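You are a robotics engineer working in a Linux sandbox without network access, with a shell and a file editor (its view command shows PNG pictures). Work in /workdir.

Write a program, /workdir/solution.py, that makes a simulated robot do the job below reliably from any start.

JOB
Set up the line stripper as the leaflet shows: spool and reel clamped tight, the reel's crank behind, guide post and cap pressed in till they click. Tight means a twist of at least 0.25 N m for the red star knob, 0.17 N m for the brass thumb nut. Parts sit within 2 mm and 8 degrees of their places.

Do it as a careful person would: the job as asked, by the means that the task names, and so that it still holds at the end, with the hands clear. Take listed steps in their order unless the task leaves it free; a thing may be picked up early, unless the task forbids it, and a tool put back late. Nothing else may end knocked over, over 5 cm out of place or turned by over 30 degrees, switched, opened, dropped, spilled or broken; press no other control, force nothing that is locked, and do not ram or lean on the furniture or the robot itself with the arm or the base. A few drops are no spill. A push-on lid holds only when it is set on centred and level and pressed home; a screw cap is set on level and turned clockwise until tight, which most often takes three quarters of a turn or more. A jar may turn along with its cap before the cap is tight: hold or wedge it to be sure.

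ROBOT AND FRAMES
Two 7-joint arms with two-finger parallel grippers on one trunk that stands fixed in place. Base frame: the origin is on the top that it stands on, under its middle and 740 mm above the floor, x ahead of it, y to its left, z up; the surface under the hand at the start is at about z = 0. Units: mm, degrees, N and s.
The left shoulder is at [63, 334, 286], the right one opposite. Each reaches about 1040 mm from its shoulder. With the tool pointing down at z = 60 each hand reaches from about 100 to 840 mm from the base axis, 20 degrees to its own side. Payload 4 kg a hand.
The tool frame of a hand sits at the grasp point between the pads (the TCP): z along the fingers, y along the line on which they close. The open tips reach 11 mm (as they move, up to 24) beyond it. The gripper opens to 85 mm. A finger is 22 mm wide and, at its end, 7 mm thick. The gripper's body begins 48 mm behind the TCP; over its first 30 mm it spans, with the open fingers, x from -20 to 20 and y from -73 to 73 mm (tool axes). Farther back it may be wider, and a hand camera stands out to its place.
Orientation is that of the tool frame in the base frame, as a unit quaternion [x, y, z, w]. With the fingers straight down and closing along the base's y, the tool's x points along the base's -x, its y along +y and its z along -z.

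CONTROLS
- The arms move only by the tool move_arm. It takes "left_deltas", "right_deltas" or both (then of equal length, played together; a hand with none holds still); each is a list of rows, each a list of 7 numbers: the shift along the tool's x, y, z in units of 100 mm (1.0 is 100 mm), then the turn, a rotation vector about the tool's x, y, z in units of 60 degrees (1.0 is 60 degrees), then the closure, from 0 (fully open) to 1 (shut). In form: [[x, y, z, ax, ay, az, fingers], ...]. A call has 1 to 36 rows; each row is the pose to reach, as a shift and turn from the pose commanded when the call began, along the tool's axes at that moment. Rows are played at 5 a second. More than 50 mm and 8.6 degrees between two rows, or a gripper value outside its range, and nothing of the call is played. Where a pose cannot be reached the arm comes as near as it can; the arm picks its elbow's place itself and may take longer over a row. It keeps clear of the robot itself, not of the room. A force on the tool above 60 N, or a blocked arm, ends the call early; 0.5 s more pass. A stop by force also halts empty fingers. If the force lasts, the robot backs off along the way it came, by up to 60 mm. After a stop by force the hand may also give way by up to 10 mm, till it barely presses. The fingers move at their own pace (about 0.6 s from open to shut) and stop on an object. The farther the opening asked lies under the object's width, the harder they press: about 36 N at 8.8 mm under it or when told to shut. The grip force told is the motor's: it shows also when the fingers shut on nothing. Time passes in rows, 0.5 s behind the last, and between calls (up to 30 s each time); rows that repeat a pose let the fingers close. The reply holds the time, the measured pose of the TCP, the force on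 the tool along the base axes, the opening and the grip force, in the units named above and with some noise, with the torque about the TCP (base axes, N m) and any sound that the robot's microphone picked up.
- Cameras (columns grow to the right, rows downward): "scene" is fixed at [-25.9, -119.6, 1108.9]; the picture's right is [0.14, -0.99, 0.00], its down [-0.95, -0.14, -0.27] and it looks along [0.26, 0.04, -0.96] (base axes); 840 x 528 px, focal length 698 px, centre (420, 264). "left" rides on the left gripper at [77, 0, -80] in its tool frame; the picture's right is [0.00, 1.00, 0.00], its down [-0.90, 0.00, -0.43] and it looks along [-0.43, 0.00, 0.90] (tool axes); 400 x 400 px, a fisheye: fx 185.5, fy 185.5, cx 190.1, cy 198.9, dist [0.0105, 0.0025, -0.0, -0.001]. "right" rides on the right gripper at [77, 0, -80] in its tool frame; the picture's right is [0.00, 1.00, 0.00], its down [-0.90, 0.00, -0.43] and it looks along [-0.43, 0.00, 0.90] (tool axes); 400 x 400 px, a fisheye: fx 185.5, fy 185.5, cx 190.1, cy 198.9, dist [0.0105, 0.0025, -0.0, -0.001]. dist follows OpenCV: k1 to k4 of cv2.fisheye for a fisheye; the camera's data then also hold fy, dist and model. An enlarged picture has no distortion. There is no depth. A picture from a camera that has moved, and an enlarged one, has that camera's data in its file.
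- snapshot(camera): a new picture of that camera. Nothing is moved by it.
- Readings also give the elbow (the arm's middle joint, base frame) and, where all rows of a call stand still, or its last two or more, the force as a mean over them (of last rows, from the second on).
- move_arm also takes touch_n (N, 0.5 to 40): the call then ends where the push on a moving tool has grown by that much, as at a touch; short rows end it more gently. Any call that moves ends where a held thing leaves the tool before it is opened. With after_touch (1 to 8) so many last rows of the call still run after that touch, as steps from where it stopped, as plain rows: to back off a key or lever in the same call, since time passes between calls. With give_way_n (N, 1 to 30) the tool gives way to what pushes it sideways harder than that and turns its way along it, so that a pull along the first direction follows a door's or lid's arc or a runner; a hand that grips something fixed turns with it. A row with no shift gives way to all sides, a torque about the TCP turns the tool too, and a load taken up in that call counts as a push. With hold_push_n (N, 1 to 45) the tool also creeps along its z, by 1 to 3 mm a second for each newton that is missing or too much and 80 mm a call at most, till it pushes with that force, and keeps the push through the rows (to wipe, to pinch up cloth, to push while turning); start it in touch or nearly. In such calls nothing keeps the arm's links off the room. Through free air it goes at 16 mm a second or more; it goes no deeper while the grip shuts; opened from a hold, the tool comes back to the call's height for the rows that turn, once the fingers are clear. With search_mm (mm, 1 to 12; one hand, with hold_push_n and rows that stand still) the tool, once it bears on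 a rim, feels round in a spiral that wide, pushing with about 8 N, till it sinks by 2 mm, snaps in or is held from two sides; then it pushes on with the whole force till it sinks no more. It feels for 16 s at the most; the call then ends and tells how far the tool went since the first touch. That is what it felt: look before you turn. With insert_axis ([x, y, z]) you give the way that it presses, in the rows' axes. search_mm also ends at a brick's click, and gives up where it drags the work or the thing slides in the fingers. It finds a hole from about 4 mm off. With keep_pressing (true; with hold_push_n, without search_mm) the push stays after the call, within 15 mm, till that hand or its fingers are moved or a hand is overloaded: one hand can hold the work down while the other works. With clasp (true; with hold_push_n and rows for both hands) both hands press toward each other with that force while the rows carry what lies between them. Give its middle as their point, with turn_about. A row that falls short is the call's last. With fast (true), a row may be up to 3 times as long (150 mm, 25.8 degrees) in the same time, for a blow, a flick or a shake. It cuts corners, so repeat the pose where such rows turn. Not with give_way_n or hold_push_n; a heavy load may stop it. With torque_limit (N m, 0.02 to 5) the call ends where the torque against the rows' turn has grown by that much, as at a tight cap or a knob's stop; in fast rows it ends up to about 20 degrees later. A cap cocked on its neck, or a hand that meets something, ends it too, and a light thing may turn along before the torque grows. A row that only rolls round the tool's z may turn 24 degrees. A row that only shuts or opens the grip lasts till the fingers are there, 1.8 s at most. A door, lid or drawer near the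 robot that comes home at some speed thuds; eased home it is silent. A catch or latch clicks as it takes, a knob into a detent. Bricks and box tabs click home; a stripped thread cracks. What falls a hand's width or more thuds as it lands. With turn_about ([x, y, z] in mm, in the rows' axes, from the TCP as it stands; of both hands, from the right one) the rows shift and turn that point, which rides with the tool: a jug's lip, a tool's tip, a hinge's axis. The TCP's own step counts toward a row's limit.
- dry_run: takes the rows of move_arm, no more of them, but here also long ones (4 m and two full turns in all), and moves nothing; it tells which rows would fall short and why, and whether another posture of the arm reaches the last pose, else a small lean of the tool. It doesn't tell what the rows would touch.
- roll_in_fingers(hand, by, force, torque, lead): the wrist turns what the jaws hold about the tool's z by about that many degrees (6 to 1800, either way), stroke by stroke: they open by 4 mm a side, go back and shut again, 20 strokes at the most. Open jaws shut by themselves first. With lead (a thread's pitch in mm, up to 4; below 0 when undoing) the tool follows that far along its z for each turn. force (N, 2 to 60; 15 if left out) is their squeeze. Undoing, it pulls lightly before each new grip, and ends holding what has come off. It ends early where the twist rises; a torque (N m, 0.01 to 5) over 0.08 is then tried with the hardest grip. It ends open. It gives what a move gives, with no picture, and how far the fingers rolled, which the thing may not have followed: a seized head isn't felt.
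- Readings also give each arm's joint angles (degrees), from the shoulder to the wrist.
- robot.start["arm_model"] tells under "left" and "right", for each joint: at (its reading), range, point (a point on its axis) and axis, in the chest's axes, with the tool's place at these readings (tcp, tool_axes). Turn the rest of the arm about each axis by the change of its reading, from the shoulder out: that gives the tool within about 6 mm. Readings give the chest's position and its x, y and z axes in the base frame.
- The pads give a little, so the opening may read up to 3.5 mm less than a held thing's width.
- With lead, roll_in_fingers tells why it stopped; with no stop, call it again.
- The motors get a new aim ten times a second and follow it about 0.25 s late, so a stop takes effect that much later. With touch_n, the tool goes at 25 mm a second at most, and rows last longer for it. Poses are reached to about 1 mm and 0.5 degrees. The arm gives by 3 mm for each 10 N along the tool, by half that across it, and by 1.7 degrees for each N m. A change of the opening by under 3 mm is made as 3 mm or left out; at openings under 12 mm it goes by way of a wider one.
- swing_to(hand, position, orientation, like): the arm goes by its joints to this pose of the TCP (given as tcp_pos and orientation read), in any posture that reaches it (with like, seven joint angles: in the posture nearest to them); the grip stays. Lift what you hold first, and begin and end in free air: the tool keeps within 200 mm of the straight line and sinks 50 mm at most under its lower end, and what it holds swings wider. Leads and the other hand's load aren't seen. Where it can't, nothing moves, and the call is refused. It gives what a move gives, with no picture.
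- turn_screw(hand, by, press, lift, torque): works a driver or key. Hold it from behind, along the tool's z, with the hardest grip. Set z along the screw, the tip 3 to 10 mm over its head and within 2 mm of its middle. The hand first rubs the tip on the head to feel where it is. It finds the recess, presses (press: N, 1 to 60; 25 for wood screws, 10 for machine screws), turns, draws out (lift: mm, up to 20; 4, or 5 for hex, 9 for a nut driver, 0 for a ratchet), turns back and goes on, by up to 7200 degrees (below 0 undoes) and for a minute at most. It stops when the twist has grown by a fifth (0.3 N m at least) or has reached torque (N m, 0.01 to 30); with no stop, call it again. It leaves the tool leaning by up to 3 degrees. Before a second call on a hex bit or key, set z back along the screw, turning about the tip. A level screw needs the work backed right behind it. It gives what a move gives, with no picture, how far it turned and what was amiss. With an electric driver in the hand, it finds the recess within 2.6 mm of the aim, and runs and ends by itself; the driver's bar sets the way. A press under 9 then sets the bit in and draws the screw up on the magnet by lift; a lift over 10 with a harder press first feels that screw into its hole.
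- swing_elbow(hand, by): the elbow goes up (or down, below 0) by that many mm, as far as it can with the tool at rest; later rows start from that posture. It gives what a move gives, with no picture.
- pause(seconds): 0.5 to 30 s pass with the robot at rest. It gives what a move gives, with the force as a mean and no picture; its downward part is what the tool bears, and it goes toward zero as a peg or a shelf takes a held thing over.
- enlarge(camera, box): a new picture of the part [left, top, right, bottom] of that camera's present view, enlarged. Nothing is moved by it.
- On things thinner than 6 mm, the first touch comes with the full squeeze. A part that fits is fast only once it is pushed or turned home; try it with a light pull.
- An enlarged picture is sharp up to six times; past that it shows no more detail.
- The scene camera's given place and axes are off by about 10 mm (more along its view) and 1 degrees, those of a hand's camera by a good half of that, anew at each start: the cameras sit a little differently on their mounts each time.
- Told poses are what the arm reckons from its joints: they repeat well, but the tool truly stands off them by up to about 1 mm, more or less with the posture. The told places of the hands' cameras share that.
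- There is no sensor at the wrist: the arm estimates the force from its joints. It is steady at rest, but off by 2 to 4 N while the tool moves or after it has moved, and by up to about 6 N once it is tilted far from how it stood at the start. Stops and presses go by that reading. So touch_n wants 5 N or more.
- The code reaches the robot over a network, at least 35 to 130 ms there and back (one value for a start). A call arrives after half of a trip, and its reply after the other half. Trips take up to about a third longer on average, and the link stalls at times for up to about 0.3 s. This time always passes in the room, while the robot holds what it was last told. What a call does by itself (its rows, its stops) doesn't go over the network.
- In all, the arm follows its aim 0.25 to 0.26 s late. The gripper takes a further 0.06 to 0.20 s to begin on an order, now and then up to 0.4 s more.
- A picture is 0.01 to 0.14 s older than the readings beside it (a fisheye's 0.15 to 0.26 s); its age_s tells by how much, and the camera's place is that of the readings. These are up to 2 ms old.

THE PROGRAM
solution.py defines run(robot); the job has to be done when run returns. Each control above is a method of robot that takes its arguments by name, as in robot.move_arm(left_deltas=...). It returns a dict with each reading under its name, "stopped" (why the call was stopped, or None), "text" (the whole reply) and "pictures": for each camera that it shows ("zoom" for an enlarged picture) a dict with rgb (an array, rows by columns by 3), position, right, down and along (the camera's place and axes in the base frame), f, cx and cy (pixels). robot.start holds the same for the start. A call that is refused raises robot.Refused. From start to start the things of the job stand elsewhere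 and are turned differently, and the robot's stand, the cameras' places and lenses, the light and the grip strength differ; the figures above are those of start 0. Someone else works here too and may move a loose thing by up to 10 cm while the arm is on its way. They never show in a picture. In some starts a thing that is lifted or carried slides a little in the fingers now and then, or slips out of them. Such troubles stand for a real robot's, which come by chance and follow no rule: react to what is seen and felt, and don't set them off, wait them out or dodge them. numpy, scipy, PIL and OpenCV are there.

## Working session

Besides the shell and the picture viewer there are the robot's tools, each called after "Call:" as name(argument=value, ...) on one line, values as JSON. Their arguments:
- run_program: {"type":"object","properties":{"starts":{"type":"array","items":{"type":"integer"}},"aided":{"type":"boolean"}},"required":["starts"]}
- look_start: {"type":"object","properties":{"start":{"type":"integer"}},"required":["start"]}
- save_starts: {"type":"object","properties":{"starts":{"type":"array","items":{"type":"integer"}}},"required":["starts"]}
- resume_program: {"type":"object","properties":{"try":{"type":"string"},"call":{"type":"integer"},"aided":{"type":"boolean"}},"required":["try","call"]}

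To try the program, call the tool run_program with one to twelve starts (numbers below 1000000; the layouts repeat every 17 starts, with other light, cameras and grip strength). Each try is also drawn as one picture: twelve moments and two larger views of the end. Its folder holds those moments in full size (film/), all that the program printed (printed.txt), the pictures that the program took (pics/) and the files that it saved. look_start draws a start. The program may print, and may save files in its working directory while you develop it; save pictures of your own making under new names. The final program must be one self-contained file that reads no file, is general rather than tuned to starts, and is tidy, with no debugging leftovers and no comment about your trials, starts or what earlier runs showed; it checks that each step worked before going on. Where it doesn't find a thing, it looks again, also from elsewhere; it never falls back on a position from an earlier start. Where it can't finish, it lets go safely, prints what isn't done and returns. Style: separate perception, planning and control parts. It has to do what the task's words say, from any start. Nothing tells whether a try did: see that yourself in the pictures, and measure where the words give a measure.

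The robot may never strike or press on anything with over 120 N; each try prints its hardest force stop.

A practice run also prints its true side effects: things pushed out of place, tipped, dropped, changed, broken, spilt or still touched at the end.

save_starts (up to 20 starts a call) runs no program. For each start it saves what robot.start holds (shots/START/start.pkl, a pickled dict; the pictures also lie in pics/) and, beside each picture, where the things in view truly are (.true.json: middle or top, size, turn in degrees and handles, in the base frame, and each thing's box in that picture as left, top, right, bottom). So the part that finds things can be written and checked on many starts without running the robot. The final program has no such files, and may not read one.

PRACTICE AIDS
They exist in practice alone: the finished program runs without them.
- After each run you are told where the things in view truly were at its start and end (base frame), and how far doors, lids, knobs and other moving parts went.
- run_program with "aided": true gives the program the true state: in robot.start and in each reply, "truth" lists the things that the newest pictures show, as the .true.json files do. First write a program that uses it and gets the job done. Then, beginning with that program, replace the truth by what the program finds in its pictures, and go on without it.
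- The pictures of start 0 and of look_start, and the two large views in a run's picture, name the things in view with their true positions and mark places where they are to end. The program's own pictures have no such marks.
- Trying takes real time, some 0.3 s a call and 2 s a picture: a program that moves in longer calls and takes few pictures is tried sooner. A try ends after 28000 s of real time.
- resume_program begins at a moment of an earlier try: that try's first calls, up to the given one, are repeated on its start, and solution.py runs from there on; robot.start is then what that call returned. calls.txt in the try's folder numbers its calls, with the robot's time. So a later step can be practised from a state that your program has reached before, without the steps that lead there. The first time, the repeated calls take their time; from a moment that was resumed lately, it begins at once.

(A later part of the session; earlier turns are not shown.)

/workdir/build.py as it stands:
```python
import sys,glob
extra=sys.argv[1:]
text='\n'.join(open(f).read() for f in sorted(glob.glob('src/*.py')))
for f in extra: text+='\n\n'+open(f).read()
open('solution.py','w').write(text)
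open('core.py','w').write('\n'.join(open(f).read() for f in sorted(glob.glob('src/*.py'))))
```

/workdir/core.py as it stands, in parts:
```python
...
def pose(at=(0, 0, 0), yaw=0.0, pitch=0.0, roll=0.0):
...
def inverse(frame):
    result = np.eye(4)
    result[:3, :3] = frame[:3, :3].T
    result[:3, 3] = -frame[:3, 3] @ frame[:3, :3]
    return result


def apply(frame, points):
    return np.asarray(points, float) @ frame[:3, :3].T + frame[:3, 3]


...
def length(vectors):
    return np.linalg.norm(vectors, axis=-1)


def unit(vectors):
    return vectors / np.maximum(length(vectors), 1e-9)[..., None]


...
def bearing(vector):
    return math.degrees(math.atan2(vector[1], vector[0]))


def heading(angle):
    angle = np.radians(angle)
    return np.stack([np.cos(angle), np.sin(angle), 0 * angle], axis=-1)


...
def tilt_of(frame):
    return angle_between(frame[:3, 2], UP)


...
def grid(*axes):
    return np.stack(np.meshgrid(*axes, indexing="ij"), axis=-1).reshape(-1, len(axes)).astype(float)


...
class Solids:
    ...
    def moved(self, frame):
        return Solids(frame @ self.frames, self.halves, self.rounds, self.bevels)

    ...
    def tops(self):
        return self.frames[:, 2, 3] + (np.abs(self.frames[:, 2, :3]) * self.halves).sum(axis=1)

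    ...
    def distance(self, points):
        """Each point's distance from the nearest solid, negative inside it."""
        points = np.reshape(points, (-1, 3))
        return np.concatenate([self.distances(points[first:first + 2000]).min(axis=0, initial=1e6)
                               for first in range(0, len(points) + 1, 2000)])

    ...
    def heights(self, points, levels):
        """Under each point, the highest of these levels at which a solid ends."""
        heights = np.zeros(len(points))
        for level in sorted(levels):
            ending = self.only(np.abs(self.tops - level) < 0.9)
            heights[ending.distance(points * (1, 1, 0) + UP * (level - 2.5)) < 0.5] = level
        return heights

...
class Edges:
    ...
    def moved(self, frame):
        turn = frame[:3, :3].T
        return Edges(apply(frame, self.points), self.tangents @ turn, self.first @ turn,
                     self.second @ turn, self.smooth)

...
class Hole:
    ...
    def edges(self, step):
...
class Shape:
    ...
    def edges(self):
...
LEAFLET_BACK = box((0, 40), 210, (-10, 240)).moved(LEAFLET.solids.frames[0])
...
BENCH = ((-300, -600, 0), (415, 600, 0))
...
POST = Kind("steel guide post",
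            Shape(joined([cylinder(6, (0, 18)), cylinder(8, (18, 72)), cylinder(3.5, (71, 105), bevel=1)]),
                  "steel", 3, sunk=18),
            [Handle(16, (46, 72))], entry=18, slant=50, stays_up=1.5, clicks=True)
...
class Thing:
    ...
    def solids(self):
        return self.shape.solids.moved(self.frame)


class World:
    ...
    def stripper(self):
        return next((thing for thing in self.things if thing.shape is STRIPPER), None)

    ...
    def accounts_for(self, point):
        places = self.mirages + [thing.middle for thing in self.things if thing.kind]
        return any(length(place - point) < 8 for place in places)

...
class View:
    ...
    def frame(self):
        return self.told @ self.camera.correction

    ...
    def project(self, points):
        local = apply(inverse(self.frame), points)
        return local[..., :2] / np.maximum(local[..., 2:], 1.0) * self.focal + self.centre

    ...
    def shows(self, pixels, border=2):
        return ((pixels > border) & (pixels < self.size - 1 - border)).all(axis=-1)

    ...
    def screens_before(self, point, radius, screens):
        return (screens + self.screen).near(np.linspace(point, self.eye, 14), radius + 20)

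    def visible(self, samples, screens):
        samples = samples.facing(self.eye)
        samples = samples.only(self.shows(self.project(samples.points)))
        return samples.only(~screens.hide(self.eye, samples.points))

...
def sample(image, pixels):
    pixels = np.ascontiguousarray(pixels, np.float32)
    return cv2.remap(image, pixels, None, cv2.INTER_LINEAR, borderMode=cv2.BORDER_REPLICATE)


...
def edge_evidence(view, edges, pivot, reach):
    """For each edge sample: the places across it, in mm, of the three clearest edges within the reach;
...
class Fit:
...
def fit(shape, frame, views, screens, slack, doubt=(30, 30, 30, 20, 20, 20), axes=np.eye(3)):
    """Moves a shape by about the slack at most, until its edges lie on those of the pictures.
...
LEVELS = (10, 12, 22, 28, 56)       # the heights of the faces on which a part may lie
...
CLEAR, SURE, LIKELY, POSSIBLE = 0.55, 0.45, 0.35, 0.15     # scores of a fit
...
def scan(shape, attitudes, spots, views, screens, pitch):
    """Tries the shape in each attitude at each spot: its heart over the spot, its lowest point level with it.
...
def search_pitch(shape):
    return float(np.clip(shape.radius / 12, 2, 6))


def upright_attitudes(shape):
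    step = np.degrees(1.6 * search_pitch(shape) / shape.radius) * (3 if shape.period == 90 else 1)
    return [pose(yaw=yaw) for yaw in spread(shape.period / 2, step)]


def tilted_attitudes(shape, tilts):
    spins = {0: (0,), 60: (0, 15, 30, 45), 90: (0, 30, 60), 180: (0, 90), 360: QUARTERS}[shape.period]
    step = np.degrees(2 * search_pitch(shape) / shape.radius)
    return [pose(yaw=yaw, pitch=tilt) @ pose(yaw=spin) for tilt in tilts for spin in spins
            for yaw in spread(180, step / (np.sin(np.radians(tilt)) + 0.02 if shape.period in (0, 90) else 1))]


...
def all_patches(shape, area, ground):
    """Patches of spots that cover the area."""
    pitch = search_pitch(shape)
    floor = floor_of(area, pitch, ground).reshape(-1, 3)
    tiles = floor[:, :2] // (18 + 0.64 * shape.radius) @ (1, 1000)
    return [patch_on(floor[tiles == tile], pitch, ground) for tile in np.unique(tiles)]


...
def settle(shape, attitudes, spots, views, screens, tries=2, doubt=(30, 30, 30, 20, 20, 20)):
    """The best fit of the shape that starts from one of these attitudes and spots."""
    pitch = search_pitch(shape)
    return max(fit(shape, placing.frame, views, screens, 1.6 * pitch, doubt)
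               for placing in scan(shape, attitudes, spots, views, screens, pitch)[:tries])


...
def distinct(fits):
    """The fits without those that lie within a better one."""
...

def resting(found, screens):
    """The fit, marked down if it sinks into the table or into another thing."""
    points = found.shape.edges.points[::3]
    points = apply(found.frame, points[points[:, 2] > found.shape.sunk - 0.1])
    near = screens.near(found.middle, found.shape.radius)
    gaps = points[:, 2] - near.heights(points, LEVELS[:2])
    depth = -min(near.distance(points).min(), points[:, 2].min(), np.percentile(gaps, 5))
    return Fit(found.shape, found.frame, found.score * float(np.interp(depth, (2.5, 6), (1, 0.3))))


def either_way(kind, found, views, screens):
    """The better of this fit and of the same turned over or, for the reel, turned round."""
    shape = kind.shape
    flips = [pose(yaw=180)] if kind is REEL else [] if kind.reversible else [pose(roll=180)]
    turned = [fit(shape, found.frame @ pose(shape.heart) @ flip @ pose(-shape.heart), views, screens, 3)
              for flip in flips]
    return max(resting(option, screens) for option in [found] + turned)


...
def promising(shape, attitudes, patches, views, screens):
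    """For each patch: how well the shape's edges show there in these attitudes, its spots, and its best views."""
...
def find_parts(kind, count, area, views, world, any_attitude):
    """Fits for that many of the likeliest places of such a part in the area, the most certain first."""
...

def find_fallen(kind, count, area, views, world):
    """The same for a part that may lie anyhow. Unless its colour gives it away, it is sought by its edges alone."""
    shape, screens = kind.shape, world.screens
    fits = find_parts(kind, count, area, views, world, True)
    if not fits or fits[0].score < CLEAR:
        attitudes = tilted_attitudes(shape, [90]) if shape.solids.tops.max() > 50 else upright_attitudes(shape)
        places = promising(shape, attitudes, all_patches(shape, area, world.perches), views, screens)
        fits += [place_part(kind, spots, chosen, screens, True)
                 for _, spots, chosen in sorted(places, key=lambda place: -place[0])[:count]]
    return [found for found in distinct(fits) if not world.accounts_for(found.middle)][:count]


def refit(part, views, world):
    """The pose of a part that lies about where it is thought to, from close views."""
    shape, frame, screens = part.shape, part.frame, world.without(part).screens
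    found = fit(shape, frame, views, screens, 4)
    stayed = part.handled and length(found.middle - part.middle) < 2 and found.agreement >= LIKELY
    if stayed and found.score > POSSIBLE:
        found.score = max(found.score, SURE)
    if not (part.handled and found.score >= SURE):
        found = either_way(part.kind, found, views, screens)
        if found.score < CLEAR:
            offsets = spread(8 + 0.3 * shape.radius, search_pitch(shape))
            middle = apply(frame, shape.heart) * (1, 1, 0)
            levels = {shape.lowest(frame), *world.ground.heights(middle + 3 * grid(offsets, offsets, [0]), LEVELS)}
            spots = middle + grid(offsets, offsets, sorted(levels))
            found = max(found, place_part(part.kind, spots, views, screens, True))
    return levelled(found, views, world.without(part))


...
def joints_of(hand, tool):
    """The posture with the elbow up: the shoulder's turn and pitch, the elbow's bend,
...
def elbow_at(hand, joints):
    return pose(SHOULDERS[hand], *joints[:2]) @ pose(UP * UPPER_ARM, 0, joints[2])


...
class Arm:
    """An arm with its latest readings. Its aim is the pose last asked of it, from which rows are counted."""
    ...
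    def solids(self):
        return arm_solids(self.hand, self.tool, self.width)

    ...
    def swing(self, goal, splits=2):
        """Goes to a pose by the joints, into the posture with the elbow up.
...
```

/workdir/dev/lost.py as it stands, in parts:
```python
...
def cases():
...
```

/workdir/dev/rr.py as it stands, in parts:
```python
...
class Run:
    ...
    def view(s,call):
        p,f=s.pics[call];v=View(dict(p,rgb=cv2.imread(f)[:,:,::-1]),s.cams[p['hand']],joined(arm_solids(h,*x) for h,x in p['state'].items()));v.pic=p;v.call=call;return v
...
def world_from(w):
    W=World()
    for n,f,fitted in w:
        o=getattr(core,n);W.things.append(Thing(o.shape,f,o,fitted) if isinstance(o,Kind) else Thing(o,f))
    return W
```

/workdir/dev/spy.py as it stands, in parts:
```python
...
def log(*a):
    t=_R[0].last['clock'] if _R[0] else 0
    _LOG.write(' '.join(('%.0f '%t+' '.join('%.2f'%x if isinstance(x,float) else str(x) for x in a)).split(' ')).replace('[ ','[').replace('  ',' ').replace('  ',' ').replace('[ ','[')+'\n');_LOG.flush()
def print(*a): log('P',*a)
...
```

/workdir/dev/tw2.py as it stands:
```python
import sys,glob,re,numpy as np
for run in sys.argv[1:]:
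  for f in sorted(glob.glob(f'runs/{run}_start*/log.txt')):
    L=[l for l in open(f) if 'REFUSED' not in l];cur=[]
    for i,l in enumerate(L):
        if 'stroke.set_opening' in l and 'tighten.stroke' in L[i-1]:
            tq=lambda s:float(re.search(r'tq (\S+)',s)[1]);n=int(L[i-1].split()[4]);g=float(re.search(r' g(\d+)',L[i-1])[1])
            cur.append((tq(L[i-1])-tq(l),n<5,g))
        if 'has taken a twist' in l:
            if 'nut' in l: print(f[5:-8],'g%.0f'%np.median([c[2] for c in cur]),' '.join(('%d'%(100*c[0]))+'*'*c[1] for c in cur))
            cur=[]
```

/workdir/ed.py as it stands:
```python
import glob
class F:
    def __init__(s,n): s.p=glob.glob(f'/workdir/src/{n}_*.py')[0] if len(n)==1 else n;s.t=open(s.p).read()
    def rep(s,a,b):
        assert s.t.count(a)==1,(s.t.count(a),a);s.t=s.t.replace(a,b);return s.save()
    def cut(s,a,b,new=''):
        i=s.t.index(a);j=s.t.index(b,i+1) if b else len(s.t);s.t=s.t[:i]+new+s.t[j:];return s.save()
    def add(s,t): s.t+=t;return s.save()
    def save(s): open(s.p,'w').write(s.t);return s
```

View /workdir/tmp/a.png

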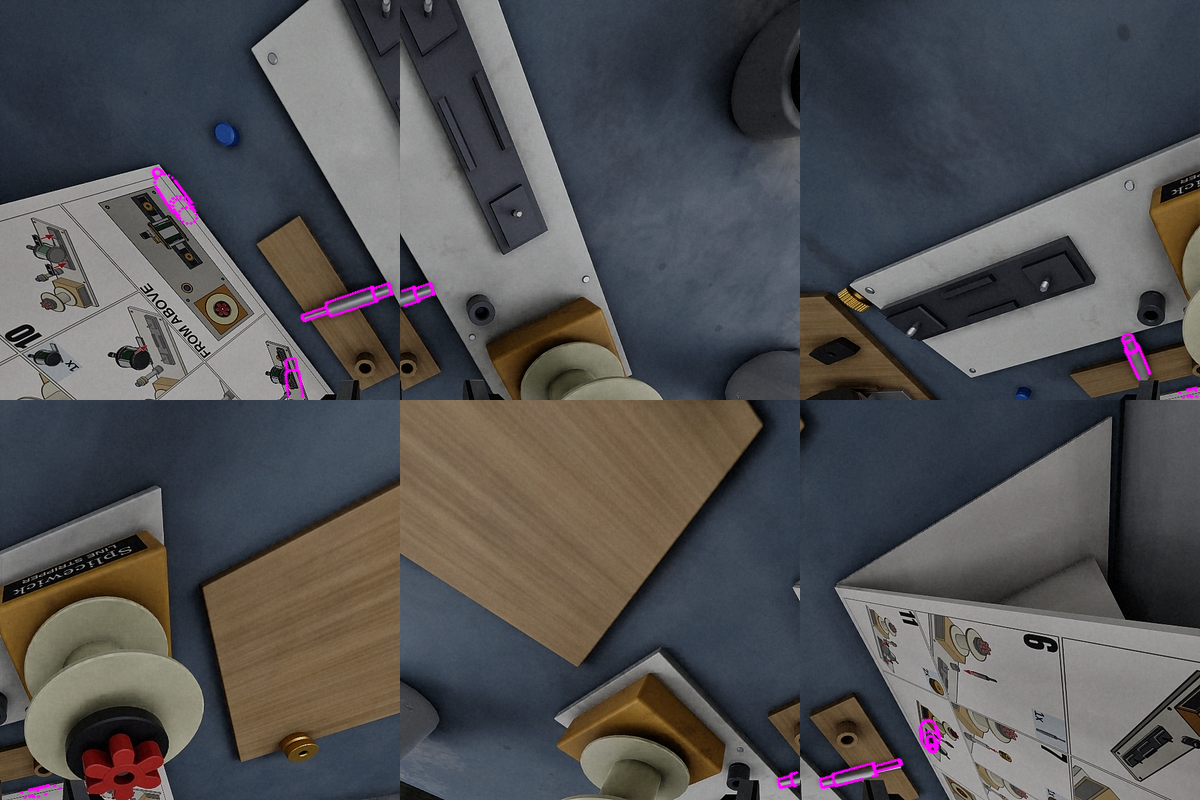

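```bash
cd /workdir && cat > tmp/e.py <<'E'
from ed import F
d=F('d')
d.cut('def resting(','def either_way(','''def resting(found, screens):
    """The fit, marked down if it sinks into the table or into another thing, or if it leans far over on nothing."""
    shape = found.shape
    local = shape.edges.points[::3]
    points, bare = apply(found.frame, local), local[:, 2] > shape.sunk - 0.1
    near = screens.near(found.middle, shape.radius)
    gaps = np.minimum(near.distance(points), points[:, 2])
    depth = -min(gaps[bare].min(), np.percentile((points[:, 2] - near.heights(points, LEVELS[:2]))[bare], 5))
    supports = points[gaps < gaps.min() + 5] - found.middle
    overhang = -(supports @ heading(np.arange(0, 360, 30)).T).max(axis=0).min() / length(local[:, :2]).max()
    doubt = np.interp(depth, (2.5, 6), (1, 0.3)) * np.interp(overhang, (1.5, 3), (1, 0.5))
    return Fit(shape, found.frame, found.score * float(doubt))


''')
d.cut('def find_fallen(','def refit(','''def find_fallen(kind, count, area, views, world):
    """The same for a part that may lie anyhow. Unless its colour gives it away, it is sought by its edges alone."""
    shape, screens = kind.shape, world.screens
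    fits = find_parts(kind, count, area, views, world, True)
    if not fits or fits[0].score < CLEAR:
        attitudes = upright_attitudes(shape) + tilted_attitudes(shape, [90] if shape.solids.tops.max() > 50 else [])
        places = promising(shape, attitudes, all_patches(shape, area, world.perches), views, screens)
        fits += [either_way(kind, settle(shape, attitudes, spots, chosen, screens), chosen, screens)
                 for _, spots, chosen in sorted(places, key=lambda place: -place[0])[:3 * count]]
    return [found for found in distinct(fits) if not world.accounts_for(found.middle)][:count]


''')
E
PYTHONPATH=. python3 tmp/e.py && timeout 570 ./py dev/lost.py post plate disc knob roller cap clamp nut | awk '{print}' | cut -c1-110
```

```text
21 22 roller ([382.0, 34.0, 15.0], 90) 0.56* 0.23 0.16 0.11 6s
21 22 roller ([448.0, 38.0, 20.0], 0) 0.64* 0.07 0.06 4s
21 25 roller ([425.0, 124.0, 10.0], 0) 0.64* 0.20 0.15 0.08 7s
21 25 cap ([451.0, -203.0, 9.0], 90) 0.50* 0.11* 0.09 0.05 3s
21 25 cap ([323.0, -3.0, 20.0], 180) 0.56* 1s
21 18 plate ([170.0, 388.0, 5.0], 0) 0.54* 0.25* 0.10 0.06 33s
23 52 post ([417.0, 143.0, 65.0], 0) 0.47 0.44* 0.37 0.32 14s
23 52 plate ([171.0, 387.0, 5.0], 0) 0.48* 0.31* 0.23 0.08 27s
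23 52 nut ([184.0, 96.0, 7.0], 0) 0.55* 0.30 0.29 0.14 8s
23 53 knob ([500.0, 367.0, 8.0], 0) 0.64* 14s
23 53 knob ([387.0, 351.0, 18.0], 180) 0.74* 24s
23 53 nut ([313.0, -93.0, 19.0], 0) 0.63* 0.38 0.11 0.05 4s
23 54 post ([418.0, 36.0, 65.0], 1) 0.65* 0.45 0.36 0.32 15s
23 54 nut ([345.0, -192.0, 19.0], 0) 0.67* 0.14 0.07 0.04 4s
23 54 knob ([246.0, 430.0, 13.0], 165) 0.71* 24s
23 55 disc [] 0.47 0.29 0.22 0.16 11s
23 55 post ([440.0, -31.0, 65.0], 0) 0.59* 0.33 0.32 0.28 7s
23 55 clamp ([382.0, -511.0, 15.0], 0) 0.71* 0.46 0.34 0.12 24s
23 58 plate ([378.0, 76.0, 13.0], 163) 0.69* 0.44 0.14 0.09 30s
23 58 post ([455.0, -92.0, 65.0], 0) 0.56* 0.40 0.33 0.30 5s
23 58 knob ([112.0, 28.0, 8.0], 180) 0.72* 17s
23 60 disc ([311.0, 247.0, 15.0], 0) 0.50* 0.17 0.10 0.07 7s
23 60 nut ([175.0, -433.0, 7.0], 0) 0.94 0.58* 0.08 0.05 4s
23 60 knob ([492.0, 132.0, 8.0], 180) 0.68* 12s
23 63 nut [] 0.65 0.42 0.11 2s
23 63 knob [] 0.76 0.12 18s
23 63 clamp ([201.0, -585.0, 15.0], 0) 0.68* 0.37 0.36 0.35 26s
23 65 knob ([388.0, 577.0, 8.0], 0) 0.69* 21s
23 65 post ([380.0, 167.0, 53.0], 0) 0.54* 0.39 0.34 0.33 12s
26 56 post ([431.0, 181.0, 65.0], 0) 0.54* 0.44 0.34 0.29 14s
26 56 cap ([395.0, 68.0, 9.0], 90) 0.46* 0.22* 0.12 0.11 3s
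26 56 plate ([290.0, 366.0, 15.0], 0) 0.54* 0.25 0.24 0.08 26s
26 57 nut ([360.0, -5.0, 13.0], 90) 0.65* 0.16 0.14 5s
26 57 nut ([274.0, -93.0, 7.0], 0) 0.57* 0.20 0.12 0.04 5s
26 57 nut ([264.0, -31.0, 19.0], 0) 0.64* 0.14 0.09 0.08 4s
26 57 plate ([36.0, 207.0, 5.0], 0) 0.53* 0.12 0.11 0.09 35s
26 59 post ([415.0, -5.0, 18.0], 90) 0.45 0.40 0.38 0.37 13s
26 61 disc ([274.0, 519.0, 15.0], 0) 0.61* 0.19 0.06 0.01 10s
26 59 plate ([344.0, -70.0, 17.0], 0) 0.48* 0.20 0.18 0.13 53s
26 61 knob ([91.0, 499.0, 8.0], 0) 0.68* 22s
26 64 plate ([286.0, 158.0, 15.0], 0) 0.62* 0.27 0.10 25s
26 66 plate ([138.0, -4.0, 5.0], 0) 0.56* 0.08 0.06 0.03 27s
26 67 post ([318.0, 22.0, 20.0], 74) 0.50* 0.39 0.34 0.32 14s
26 67 roller ([261.0, -34.0, 22.0], 0) 0.58* 0.40 0.33 0.30 5s
26 66 clamp ([288.0, -387.0, 11.0], 11) 0.52* 0.47 0.39 0.23 50s
```

```bash
cd /workdir && cat > tmp/p59.py <<'E'
from dev.lost import *
for a in cases():
  if a[:2] not in((26,59),(23,60)): continue
  run,start,name,c0,c1,at=a;R=Run(run,start);k=KINDS[name];s=k.shape
  V=[R.view(c) for c in R.pics if c0<=c<=c1];e=next(e for e in R.ev('refit',name) if e[3] and e[3][0]>c1);W=world_from(e[4]);scr=W.screens
  area=np.clip([at*(1,1,0)-250,at*(1,1,0)+250],*apply(W.stripper.frame,BENCH))
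  if k is POST:
    att=upright_attitudes(s)+tilted_attitudes(s,[90])
    P=sorted(promising(s,att,all_patches(s,area,W.perches),V,scr),key=lambda p:-p[0])
    for i,p in enumerate(P):
      d=length(p[1][:,:2]-(415,-5)).min()
      if d<12:
        for pl in scan(s,att,p[1],p[2],scr,search_pitch(s))[:3]:
            f=fit(s,pl.frame,p[2],scr,7);g=either_way(k,f,p[2],scr)
            print(i,'%.2f'%p[0],'%.0f'%d,[v.call for v in p[2]],pl.middle,'%.2f %.0f'%(pl.score,bearing(pl.frame[:2,2])),f.middle,'%.2f %.2f'%(f.score,tilt_of(f.frame)),g.middle,'%.2f'%g.score)
  F=find_fallen(k,4,area,V,W)
  for f in F: print(f.middle,f.score,tilt_of(f.frame))
E
timeout 200 ./py tmp/p59.py post nut
```

```text
[ 426.53 -576.18 29.08] 0.9443223587235385 2.477585478275241
[ 175.01 -431.76 7.1 ] 0.5758005050576593 4.851671038822054
[ 220.05 -262.11 32.4 ] 0.0794817875249299 69.77141981566251
[ 240.94 -198.3 41.8 ] 0.05321355479088979 134.0059882913359
3 0.60 9 [386, 381, 382, 392] [379.58 2.35 8. ] 0.25 166 [384.75 1.88 12.25] 0.32 104.03 [384.75 1.88 12.25] 0.06
3 0.60 9 [386, 381, 382, 392] [379.58 2.35 13.5 ] 0.23 175 [383.88 1.06 15.76] 0.31 93.41 [383.88 1.06 15.76] 0.31
3 0.60 9 [386, 381, 382, 392] [401.6 2.35 8. ] 0.22 0 [399.59 2.22 9.09] 0.29 86.94 [399.59 2.22 9.09] 0.19
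13 0.49 1 [381, 392, 386] [414.81 -2.05 13.5 ] 0.29 -9 [415.57 -3.75 16. ] 0.44 92.89 [415.57 -3.75 16. ] 0.44
13 0.49 1 [381, 392, 386] [414.81 -10.86 8. ] 0.28 -18 [414.3 -11.19 1.47] 0.15 90.83 [414.3 -11.19 1.47] 0.05
13 0.49 1 [381, 392, 386] [414.81 -6.46 8. ] 0.27 166 [413.89 -7.71 6. ] 0.24 79.85 [415.56 -5.74 13.42] 0.21
18 0.47 5 [381, 386, 382] [370.77 -50.49 19. ] 0.23 92 [372.15 -53.35 15.18] 0.09 90.80 [372.15 -53.35 15.18] 0.09
18 0.47 5 [381, 386, 382] [397.19 -2.05 13.5 ] 0.23 -9 [398.51 -1.09 17.66] 0.34 88.01 [398.51 -1.09 17.66] 0.34
18 0.47 5 [381, 386, 382] [397.19 -2.05 8. ] 0.22 -18 [398.81 -2.83 10.86] 0.35 85.87 [398.81 -2.83 10.86] 0.18
44 0.37 7 [381, 392, 382, 386] [458.84 50.79 13.5 ] 0.26 -92 [456.24 44.57 11.87] 0.07 91.23 [456.24 44.57 11.87] 0.03
44 0.37 7 [381, 392, 382, 386] [414.81 2.35 19. ] 0.21 -18 [416.34 -0.79 16.36] 0.22 88.30 [416.34 -0.79 16.36] 0.22
44 0.37 7 [381, 392, 382, 386] [458.84 46.39 13.5 ] 0.21 -83 [458.02 43.88 7.63] 0.08 92.40 [458.02 43.88 7.63] 0.02
[516.15 49.48 45.83] 0.44848789604152467 33.90059008510182
[375.09 182.75 43.09] 0.39904768670025065 94.5746395821962
[ 499.82 -154.78 14.67] 0.3777463955671552 92.19475659323012
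[505.08 39.78 7.7 ] 0.37261707225613816 91.19395194126623
```

```bash
cd /workdir && cat > tmp/seg.py <<'E'
from dev.lost import *
def segs(frame,views,scr):
    s=POST.shape;pivot=apply(frame,s.middle);out=[];zs=[];con=[]
    for v in views:
        e=v.visible(s.edges.moved(frame),s.solids.moved(frame)+v.screens_before(pivot,s.radius,scr))
        if len(e.points)<=8: continue
        places,clear,motion,noise=edge_evidence(v,e,pivot,0.6)
        out.append((clear*np.exp(-0.5*(places/noise[:,None])**2)).max(axis=1));zs.append(apply(inverse(frame),e.points)[:,2])
        ax=apply(frame,grid([0],[0],np.arange(24,68,4)));side=unit(np.cross(frame[:3,2],v.eye-pivot))
        ok=v.shows(v.project(ax))
        if ok.sum()>4: con.append([np.median(sample(v.shades,[v.project(ax[ok]+side*o)])[0][:,1]) for o in (-6,-4,-2,0,2,4,6)])
    o,z=np.concatenate(out),np.concatenate(zs)
    return np.array([o[m].mean() if m.any() else np.nan for m in (z<19,(z>=19)&(z<71),z>=71)]),np.ptp(con,axis=1) if con else None
for run,start in ((26,59),(26,67),(23,65),(23,54)):
    R=Run(run,start)
    for e in R.ev('refit','post'):
        if e[6]<0.33: continue
        V=[R.view(c) for c in e[3]];T=[t['centre'] for v in V for t in v.pic['truth'] if 'post' in t['name']]
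        m=apply(e[5],POST.shape.middle)
        print(run,start,'TRUE ' if T and length(m-T[0])<5 else 'false',m.round(),'%.2f'%e[6],*segs(e[5],V,world_from(e[4]).screens))
E
timeout 300 ./py tmp/seg.py
```

```text
26 59 TRUE [434. 70. 65.] 0.56 [0.54 0.74 0.65] [0.07 0.28]
26 59 false [531. 202. 56.] 0.36 [0.32 0.54 0.36] [0.13 0.55 0.21]
26 59 false [ 505. -153. 7.] 0.43 [0.22 0.81 0.24] [0.65 0.1 0.91]
26 59 false [ 523. -201. 41.] 0.38 [0.23 0.7 0.47] [0.08 0.11 0.55]
26 59 false [505. -24. 8.] 0.41 [0.13 0.81 0.21] [0.07 0.13 0.09]
26 59 false [504. 158. 8.] 0.44 [0.21 0.76 0.13] [0.17 0.15 0.21]
26 59 false [505. 157. 8.] 0.48 [0.4 0.97 0.27] [0.13 0.05]
26 59 false [508. 9. 16.] 0.38 [0.25 0.52 0.06] [0.75 0.96 0.58]
26 67 TRUE [396. 44. 65.] 0.59 [0.4 0.69 0.63] [0.13 0.46]
26 67 TRUE [318. 22. 20.] 0.66 [0.73 0.84 0.69] [0.71 0.84 1.12]
26 67 TRUE [318. 22. 20.] 0.62 [0.76 0.83 0.57] [0.76 0.91]
26 67 TRUE [ 290. -110. 65.] 0.58 [0.36 0.87 0.66] [0.07 0.63]
26 67 TRUE [280. 0. 72.] 0.65 [0.72 0.84 0.68] [0.3 0.53]
23 65 TRUE [427. 194. 64.] 0.65 [0.37 0.7 0.59] [0.42 0.17]
23 65 TRUE [380. 168. 53.] 0.59 [0.42 0.75 0.68] [0.59 0.31 0.61]
23 65 TRUE [380. 168. 53.] 0.59 [0.54 0.67 0.71] [0.3 0.51]
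23 65 TRUE [330. 151. 72.] 0.60 [0.72 0.86 0.65] [0.3 0.42]
23 54 TRUE [413. 37. 65.] 0.61 [0.39 0.66 0.73] [0.07 0.4 ]
23 54 false [500. -64. 17.] 0.35 [0.27 0.72 0.14] [0.86 0.67 1.04]
23 54 TRUE [420. 36. 65.] 0.57 [0.2 0.54 0.52] [0.42 0.32 0.19]
23 54 TRUE [419. 36. 64.] 0.61 [0.37 0.53 0.58] [0.2 0.17]
23 54 TRUE [330. 0. 73.] 0.64 [0.67 0.76 0.61] [0.42 0.68]
```

```bash
cd /workdir && cat > tmp/e.py <<'E'
from ed import F
d=F('d')
d.rep('''        evidence = [edge_evidence(view, part, pivot, 2 * width + 0.6) for view, part in seen if len(part.points) > 8]
        if not evidence:
            return Fit(shape, frame)
''','''        seen = [(view, part) for view, part in seen if len(part.points) > 8]
        if not seen:
            return Fit(shape, frame)
        evidence = [edge_evidence(view, part, pivot, 2 * width + 0.6) for view, part in seen]
''')
d.rep('''    in_sight, agreement = min(1.0, 1.7 * max(shares)), float(votes.max(axis=1).mean())
''','''    marked = apply(inverse(frame), np.concatenate([part.points for _, part in seen]))[:, 2] > shape.hallmark
    agreement = min(float(some.max(axis=1).mean()) for some in (votes, votes[marked]) if len(some) > 8)
    in_sight = min(1.0, 1.7 * max(shares))
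''')
d.rep('''        places = promising(shape, attitudes, all_patches(shape, area, world.perches), views, screens)
''','''        places = list(promising(shape, attitudes, all_patches(shape, area, world.perches), views, screens))
''')
d.rep("[:3 * count]]\n    return [found","[:len(places) // 3]]\n    return [found")
F('a').rep('''    telling: float = 1 ''','''    hallmark: float = np.inf    # the height above which its edges have to show by themselves as well
    telling: float = 1 ''')
F('b').rep('"steel", 3, sunk=18)','"steel", 3, sunk=18, hallmark=71)')
E
PYTHONPATH=. python3 tmp/e.py && timeout 570 ./py dev/lost.py post  | cut -c1-110; cat dev/refits.py; ls dev
```

```text
23 52 post ([417.0, 143.0, 65.0], 0) 0.44* 0.42 0.37 0.31 18s
23 54 post ([418.0, 36.0, 65.0], 1) 0.65* 0.43 0.37 0.36 21s
23 55 post ([440.0, -31.0, 65.0], 0) 0.59* 0.31 0.28 0.25 7s
23 58 post ([455.0, -92.0, 65.0], 0) 0.54* 0.41 0.33 0.30 18s
23 65 post ([380.0, 167.0, 53.0], 0) 0.54* 0.39 0.34 0.33 20s
26 56 post ([431.0, 181.0, 65.0], 0) 0.54* 0.38 0.36 0.29 22s
26 59 post ([415.0, -5.0, 18.0], 90) 0.43 0.38* 0.38 0.37 20s
26 67 post ([318.0, 22.0, 20.0], 74) 0.42* 0.32 0.32 0.29 24s
from dev.rr import *
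RUN=int(sys.argv[1])
def job(st):
    R=Run(RUN,st);s='';seen=Counter();n=0
    for e in R.ev('refit'):
        k=KINDS[e[1]];W=world_from(e[4])
        if not e[3]: continue
        m=apply(e[5],k.shape.middle)
        T=[t for t in R.pics[e[3][0]][0]['truth'] if t['name']==e[1] and length(t['centre']-m)<15]
        if not T: continue
        t=T[0];key=(e[1],tuple(t['centre']));seen[key]+=1
        if seen[key]>2: continue
        V=[R.view(c) for c in e[3]];getattr(core,'RATIOS',[]).clear();n+=1
        f=refit(Thing(k.shape,e[2],k,handled=e[7]),V,W);d=f.middle-t['centre'];tl=tilt_of(f.frame)
        if k.reversible: tl=min(tl,180-tl)
        r=getattr(core,'RATIOS',[])
        if length(d)>1.6 or abs(tl-t['tilt'])>2.5 or f.score<.45 or r and (min(r)<.85 or 1<t['tilt']%90):
            s+=f"{st} {e[3][0]} {e[1].split()[-1]} z{t['centre'][2]:.0f} d{d.round(1)} t{tl:.0f}/{t['tilt']} s{f.score:.2f} {r} a{angle_between(V[0].eye-m,V[-1].eye-m):.0f}\n"
    return s+f'{st}: {n} fits\n'
print(''.join(pmap(job,[int(a) for a in sys.argv[2:]])))
askew.py
collect.py
data.py
dropper.py
drops.py
elbow.py
hands.py
hands2.py
ik.py
lint.py
lost.py
nutexp.py
plan.py
refits.py
rr.py
scores.py
showfit.py
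spy.py
tr.py
tune.py
tw.py
tw2.py
x.py
```

```bash
cd /workdir && cat > dev/swingtest.py <<'E'
def _run(robot):
    arm=Arm(robot,'right');log('elbow',arm.elbow,elbow_at('right',joints_of('right',arm.tool))[:3,3],robot.start['right_joint angles'])
    g=pose([237.236,0.5966,219.454]);g[:3,:3]=Rotation.from_quat([0.4835784844745248,0.8361606215002083,0.12957442377510456,-0.22404850615225425]).as_matrix()
    arm.opening=0
    arm.swing(g)
E
python3 build.py dev/spy.py dev/swingtest.py; cat dev/dropper.py
```

```text
import random
_DROP={REEL:1,SPOOL:random.random()<.6}
for _k in random.sample([PLATE,DISC,KNOB,POST,CLAMP,NUT,CAP,ROLLER,CLAMP,NUT],2): _DROP[_k]=1
_go=Rig.go
def _go2(s,goal):
    arm=s.arm
    if arm.load and _DROP.get(arm.load.part.kind):
        _DROP[arm.load.part.kind]=0
        route=Router(arm.hand,s.world.without(arm.load.part),arm.width,arm.load,arm.aim,goal).route()
        u=.5+random.random()
        if u<1: arm.follow(route.up[1:int(1+u*len(route.up))])
        else:
            arm.follow(route.up[1:]);a,b=joints_of(arm.hand,arm.aim),joints_of(arm.hand,route.across[0]);arm.swing(tool_at(arm.hand,a+(b-a)*(u-1)*1.6))
        log('P DROP',arm.held[:3,3].round())
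        arm.set_opening(arm.width+9,rows=3);arm.set_opening(0,rows=2)
    _go(s,goal)
Rig.go=_go2
```

Call:
resume_program(try="026_start64", call=167, aided=true)

```text
start 64: the program ran to its end; ended at 343 s after 19 calls; force stops 0; side effects: strip drive is still touched; picture: runs/027_start64/film.png
truly, at the start (base frame, mm): silver drive plate middle [323.0, 351.0, 5.0], turned -158.0 degrees; cream take-up spool middle [417.0, 152.0, 50.0], turned 12.0 degrees; black clamp disc middle [18.0, 141.0, 5.0], turned -75.0 degrees; brass guide roller middle [203.0, -76.0, 22.0], turned -160.0 degrees; small braid reel middle [269.0, -550.0, 59.0], turned -112.0 degrees; black foot clamp middle [183.0, -485.0, 15.0], turned -112.0 degrees; black foot clamp middle [147.0, -574.0, 15.0], turned -112.0 degrees; red star knob middle [260.0, 252.0, 18.0], turned 125.0 degrees; steel guide post middle [381.0, -80.0, 65.0], turned -88.0 degrees; blue roller cap middle [374.0, -310.0, 8.0], turned -157.0 degrees; brass thumb nut middle [465.0, -408.0, 7.0], turned 140.0 degrees; brass thumb nut middle [359.0, -357.0, 7.0], turned -129.0 degrees; leaflet middle [542.0, -146.0, 133.0], turned -92.0 degrees; parts board middle [204.0, -545.0, 8.0], turned -112.0 degrees; parts board middle [384.0, -149.0, 15.0], turned -88.0 degrees; parts board middle [340.0, 202.0, 5.0], turned -94.0 degrees
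truly, at the end (base frame, mm): silver drive plate middle [235.0, 5.0, 199.0], turned -90.0 degrees; cream take-up spool middle [417.0, 152.0, 50.0], turned 12.0 degrees; black clamp disc middle [18.0, 141.0, 5.0], turned -75.0 degrees; brass guide roller middle [203.0, -76.0, 22.0], turned -160.0 degrees; small braid reel middle [269.0, -550.0, 59.0], turned -112.0 degrees; black foot clamp middle [183.0, -485.0, 15.0], turned -112.0 degrees; black foot clamp middle [147.0, -574.0, 15.0], turned -112.0 degrees; red star knob middle [260.0, 252.0, 18.0], turned 125.0 degrees; steel guide post middle [381.0, -80.0, 65.0], turned -88.0 degrees; blue roller cap middle [374.0, -310.0, 8.0], turned -157.0 degrees; brass thumb nut middle [465.0, -408.0, 7.0], turned 140.0 degrees; brass thumb nut middle [359.0, -357.0, 7.0], turned -129.0 degrees; parts board middle [384.0, -149.0, 15.0], turned -88.0 degrees; parts board middle [340.0, 202.0, 5.0], turned -94.0 degrees; leaflet middle [542.0, -146.0, 133.0], turned -92.0 degrees; rinse bottle middle [363.0, 540.0, 52.0], turned -90.0 degrees
```

```bash
cd /workdir && cut -c1-230 runs/027_start64/log.txt
```

```text
329 wall 11:09:54
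329 elbow [344.9 -292. 592.9] [145.1 -206.6 679.4] [9.6, 44.0, -76.3, 105.3, -125.8, -40.1, 164.4]
331 c2 r swing.raise_elbow 0 [285.5 153.4 219.7] y90.0 t30.2 f [-1. -2. -1.] tq -0.18 w56.1 g30 e 186 
331 !REFUSED 3 swing_to it found no way there; nothing moved {'hand': 'right', 'position': [237.236, 0.5966, 219.454], 'like': [37.67634254537841, 12.08727320831958, 0.0, 119.9300251522562, -39.63038608896941, 50.96165838318456, 1
332 c4 r swing.raise_elbow 0 [285.6 153.3 219.5] y90.0 t30.1 f [-1. -2. -1.] tq -0.17 w56.1 g29 e 187 
332 !REFUSED 5 swing_to it found no way there; nothing moved {'hand': 'right', 'position': [271.0626970994052, 69.16748299562838, 213.60027507560818], 'like': [46.533159332883066, 16.47217029837156, 0.0, 113.42000029860469, -36.69
333 c6 r swing.raise_elbow 0 [285.6 153.4 219.5] y90.0 t30.2 f [-1. -2. -1.] tq -0.17 w56.1 g29 e 187 
333 !REFUSED 7 swing_to it found no way there; nothing moved {'hand': 'right', 'position': [281.11767082383096, 109.65265378398914, 215.14621585699683], 'like': [50.96932940097854, 18.65360551336211, 0.0, 110.18264905213704, -35.2
334 c8 r swing.follow 5 [281.3 109.2 215.5] y97.0 t27.9 f [2. 1. -0.] tq 0.08 w56.1 g30 e 256 
335 c9 r swing.raise_elbow 0 [281.2 109.5 215.5] y97.0 t27.9 f [2. 0. -0.] tq 0.07 w56.1 g30 e 256 
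335 !REFUSED 10 swing_to it found no way there; nothing moved {'hand': 'right', 'position': [271.0626970994052, 69.16748299562838, 213.60027507560818], 'like': [46.533159332883066, 16.47217029837156, 0.0, 113.42000029860469, -36.6
337 c11 r swing.follow 4 [270.8 69.3 213.9] y104.6 t27.3 f [-0. 1. -0.] tq 0.02 w56.1 g29 e 342 
338 c12 r swing.raise_elbow 0 [270.8 69.4 213.8] y104.6 t27.1 f [-0. 1. -0.] tq 0.01 w56.1 g30 e 341 
338 !REFUSED 13 swing_to it found no way there; nothing moved {'hand': 'right', 'position': [237.236, 0.5966, 219.454], 'like': [37.67634254537841, 12.08727320831958, 0.0, 119.9300251522562, -39.63038608896941, 50.96165838318456, 
339 c14 r swing.raise_elbow 0 [270.8 69.4 213.8] y104.5 t27.1 f [-0. 1. -0.] tq 0.01 w56.1 g30 e 341 
339 !REFUSED 15 swing_to it found no way there; nothing moved {'hand': 'right', 'position': [255.98498798848416, 32.59642820920166, 215.10882284251954], 'like': [42.18875741849047, 14.234195031850518, 0.0, 116.67453313828048, -38.
340 c16 r swing.follow 4 [256. 32.6 215.5] y111.9 t27.5 f [-0. 0. -1.] tq -0.09 w56.1 g30 e 425 
341 c17 r swing.raise_elbow 0 [256.1 32.8 215.5] y111.9 t27.5 f [-0. 0. -1.] tq -0.10 w56.1 g30 e 425 
341 !REFUSED 18 swing_to it found no way there; nothing moved {'hand': 'right', 'position': [237.236, 0.5966, 219.454], 'like': [37.67634254537841, 12.08727320831958, 0.0, 119.9300251522562, -39.63038608896941, 50.96165838318456, 
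342 c19 r swing.follow 4 [237.2 1.1 219. ] y119.9 t29.7 f [-1. 0. 1.] tq -0.03 w56.1 g30 e 502 
342 P wall 11:10:12 18.16
```

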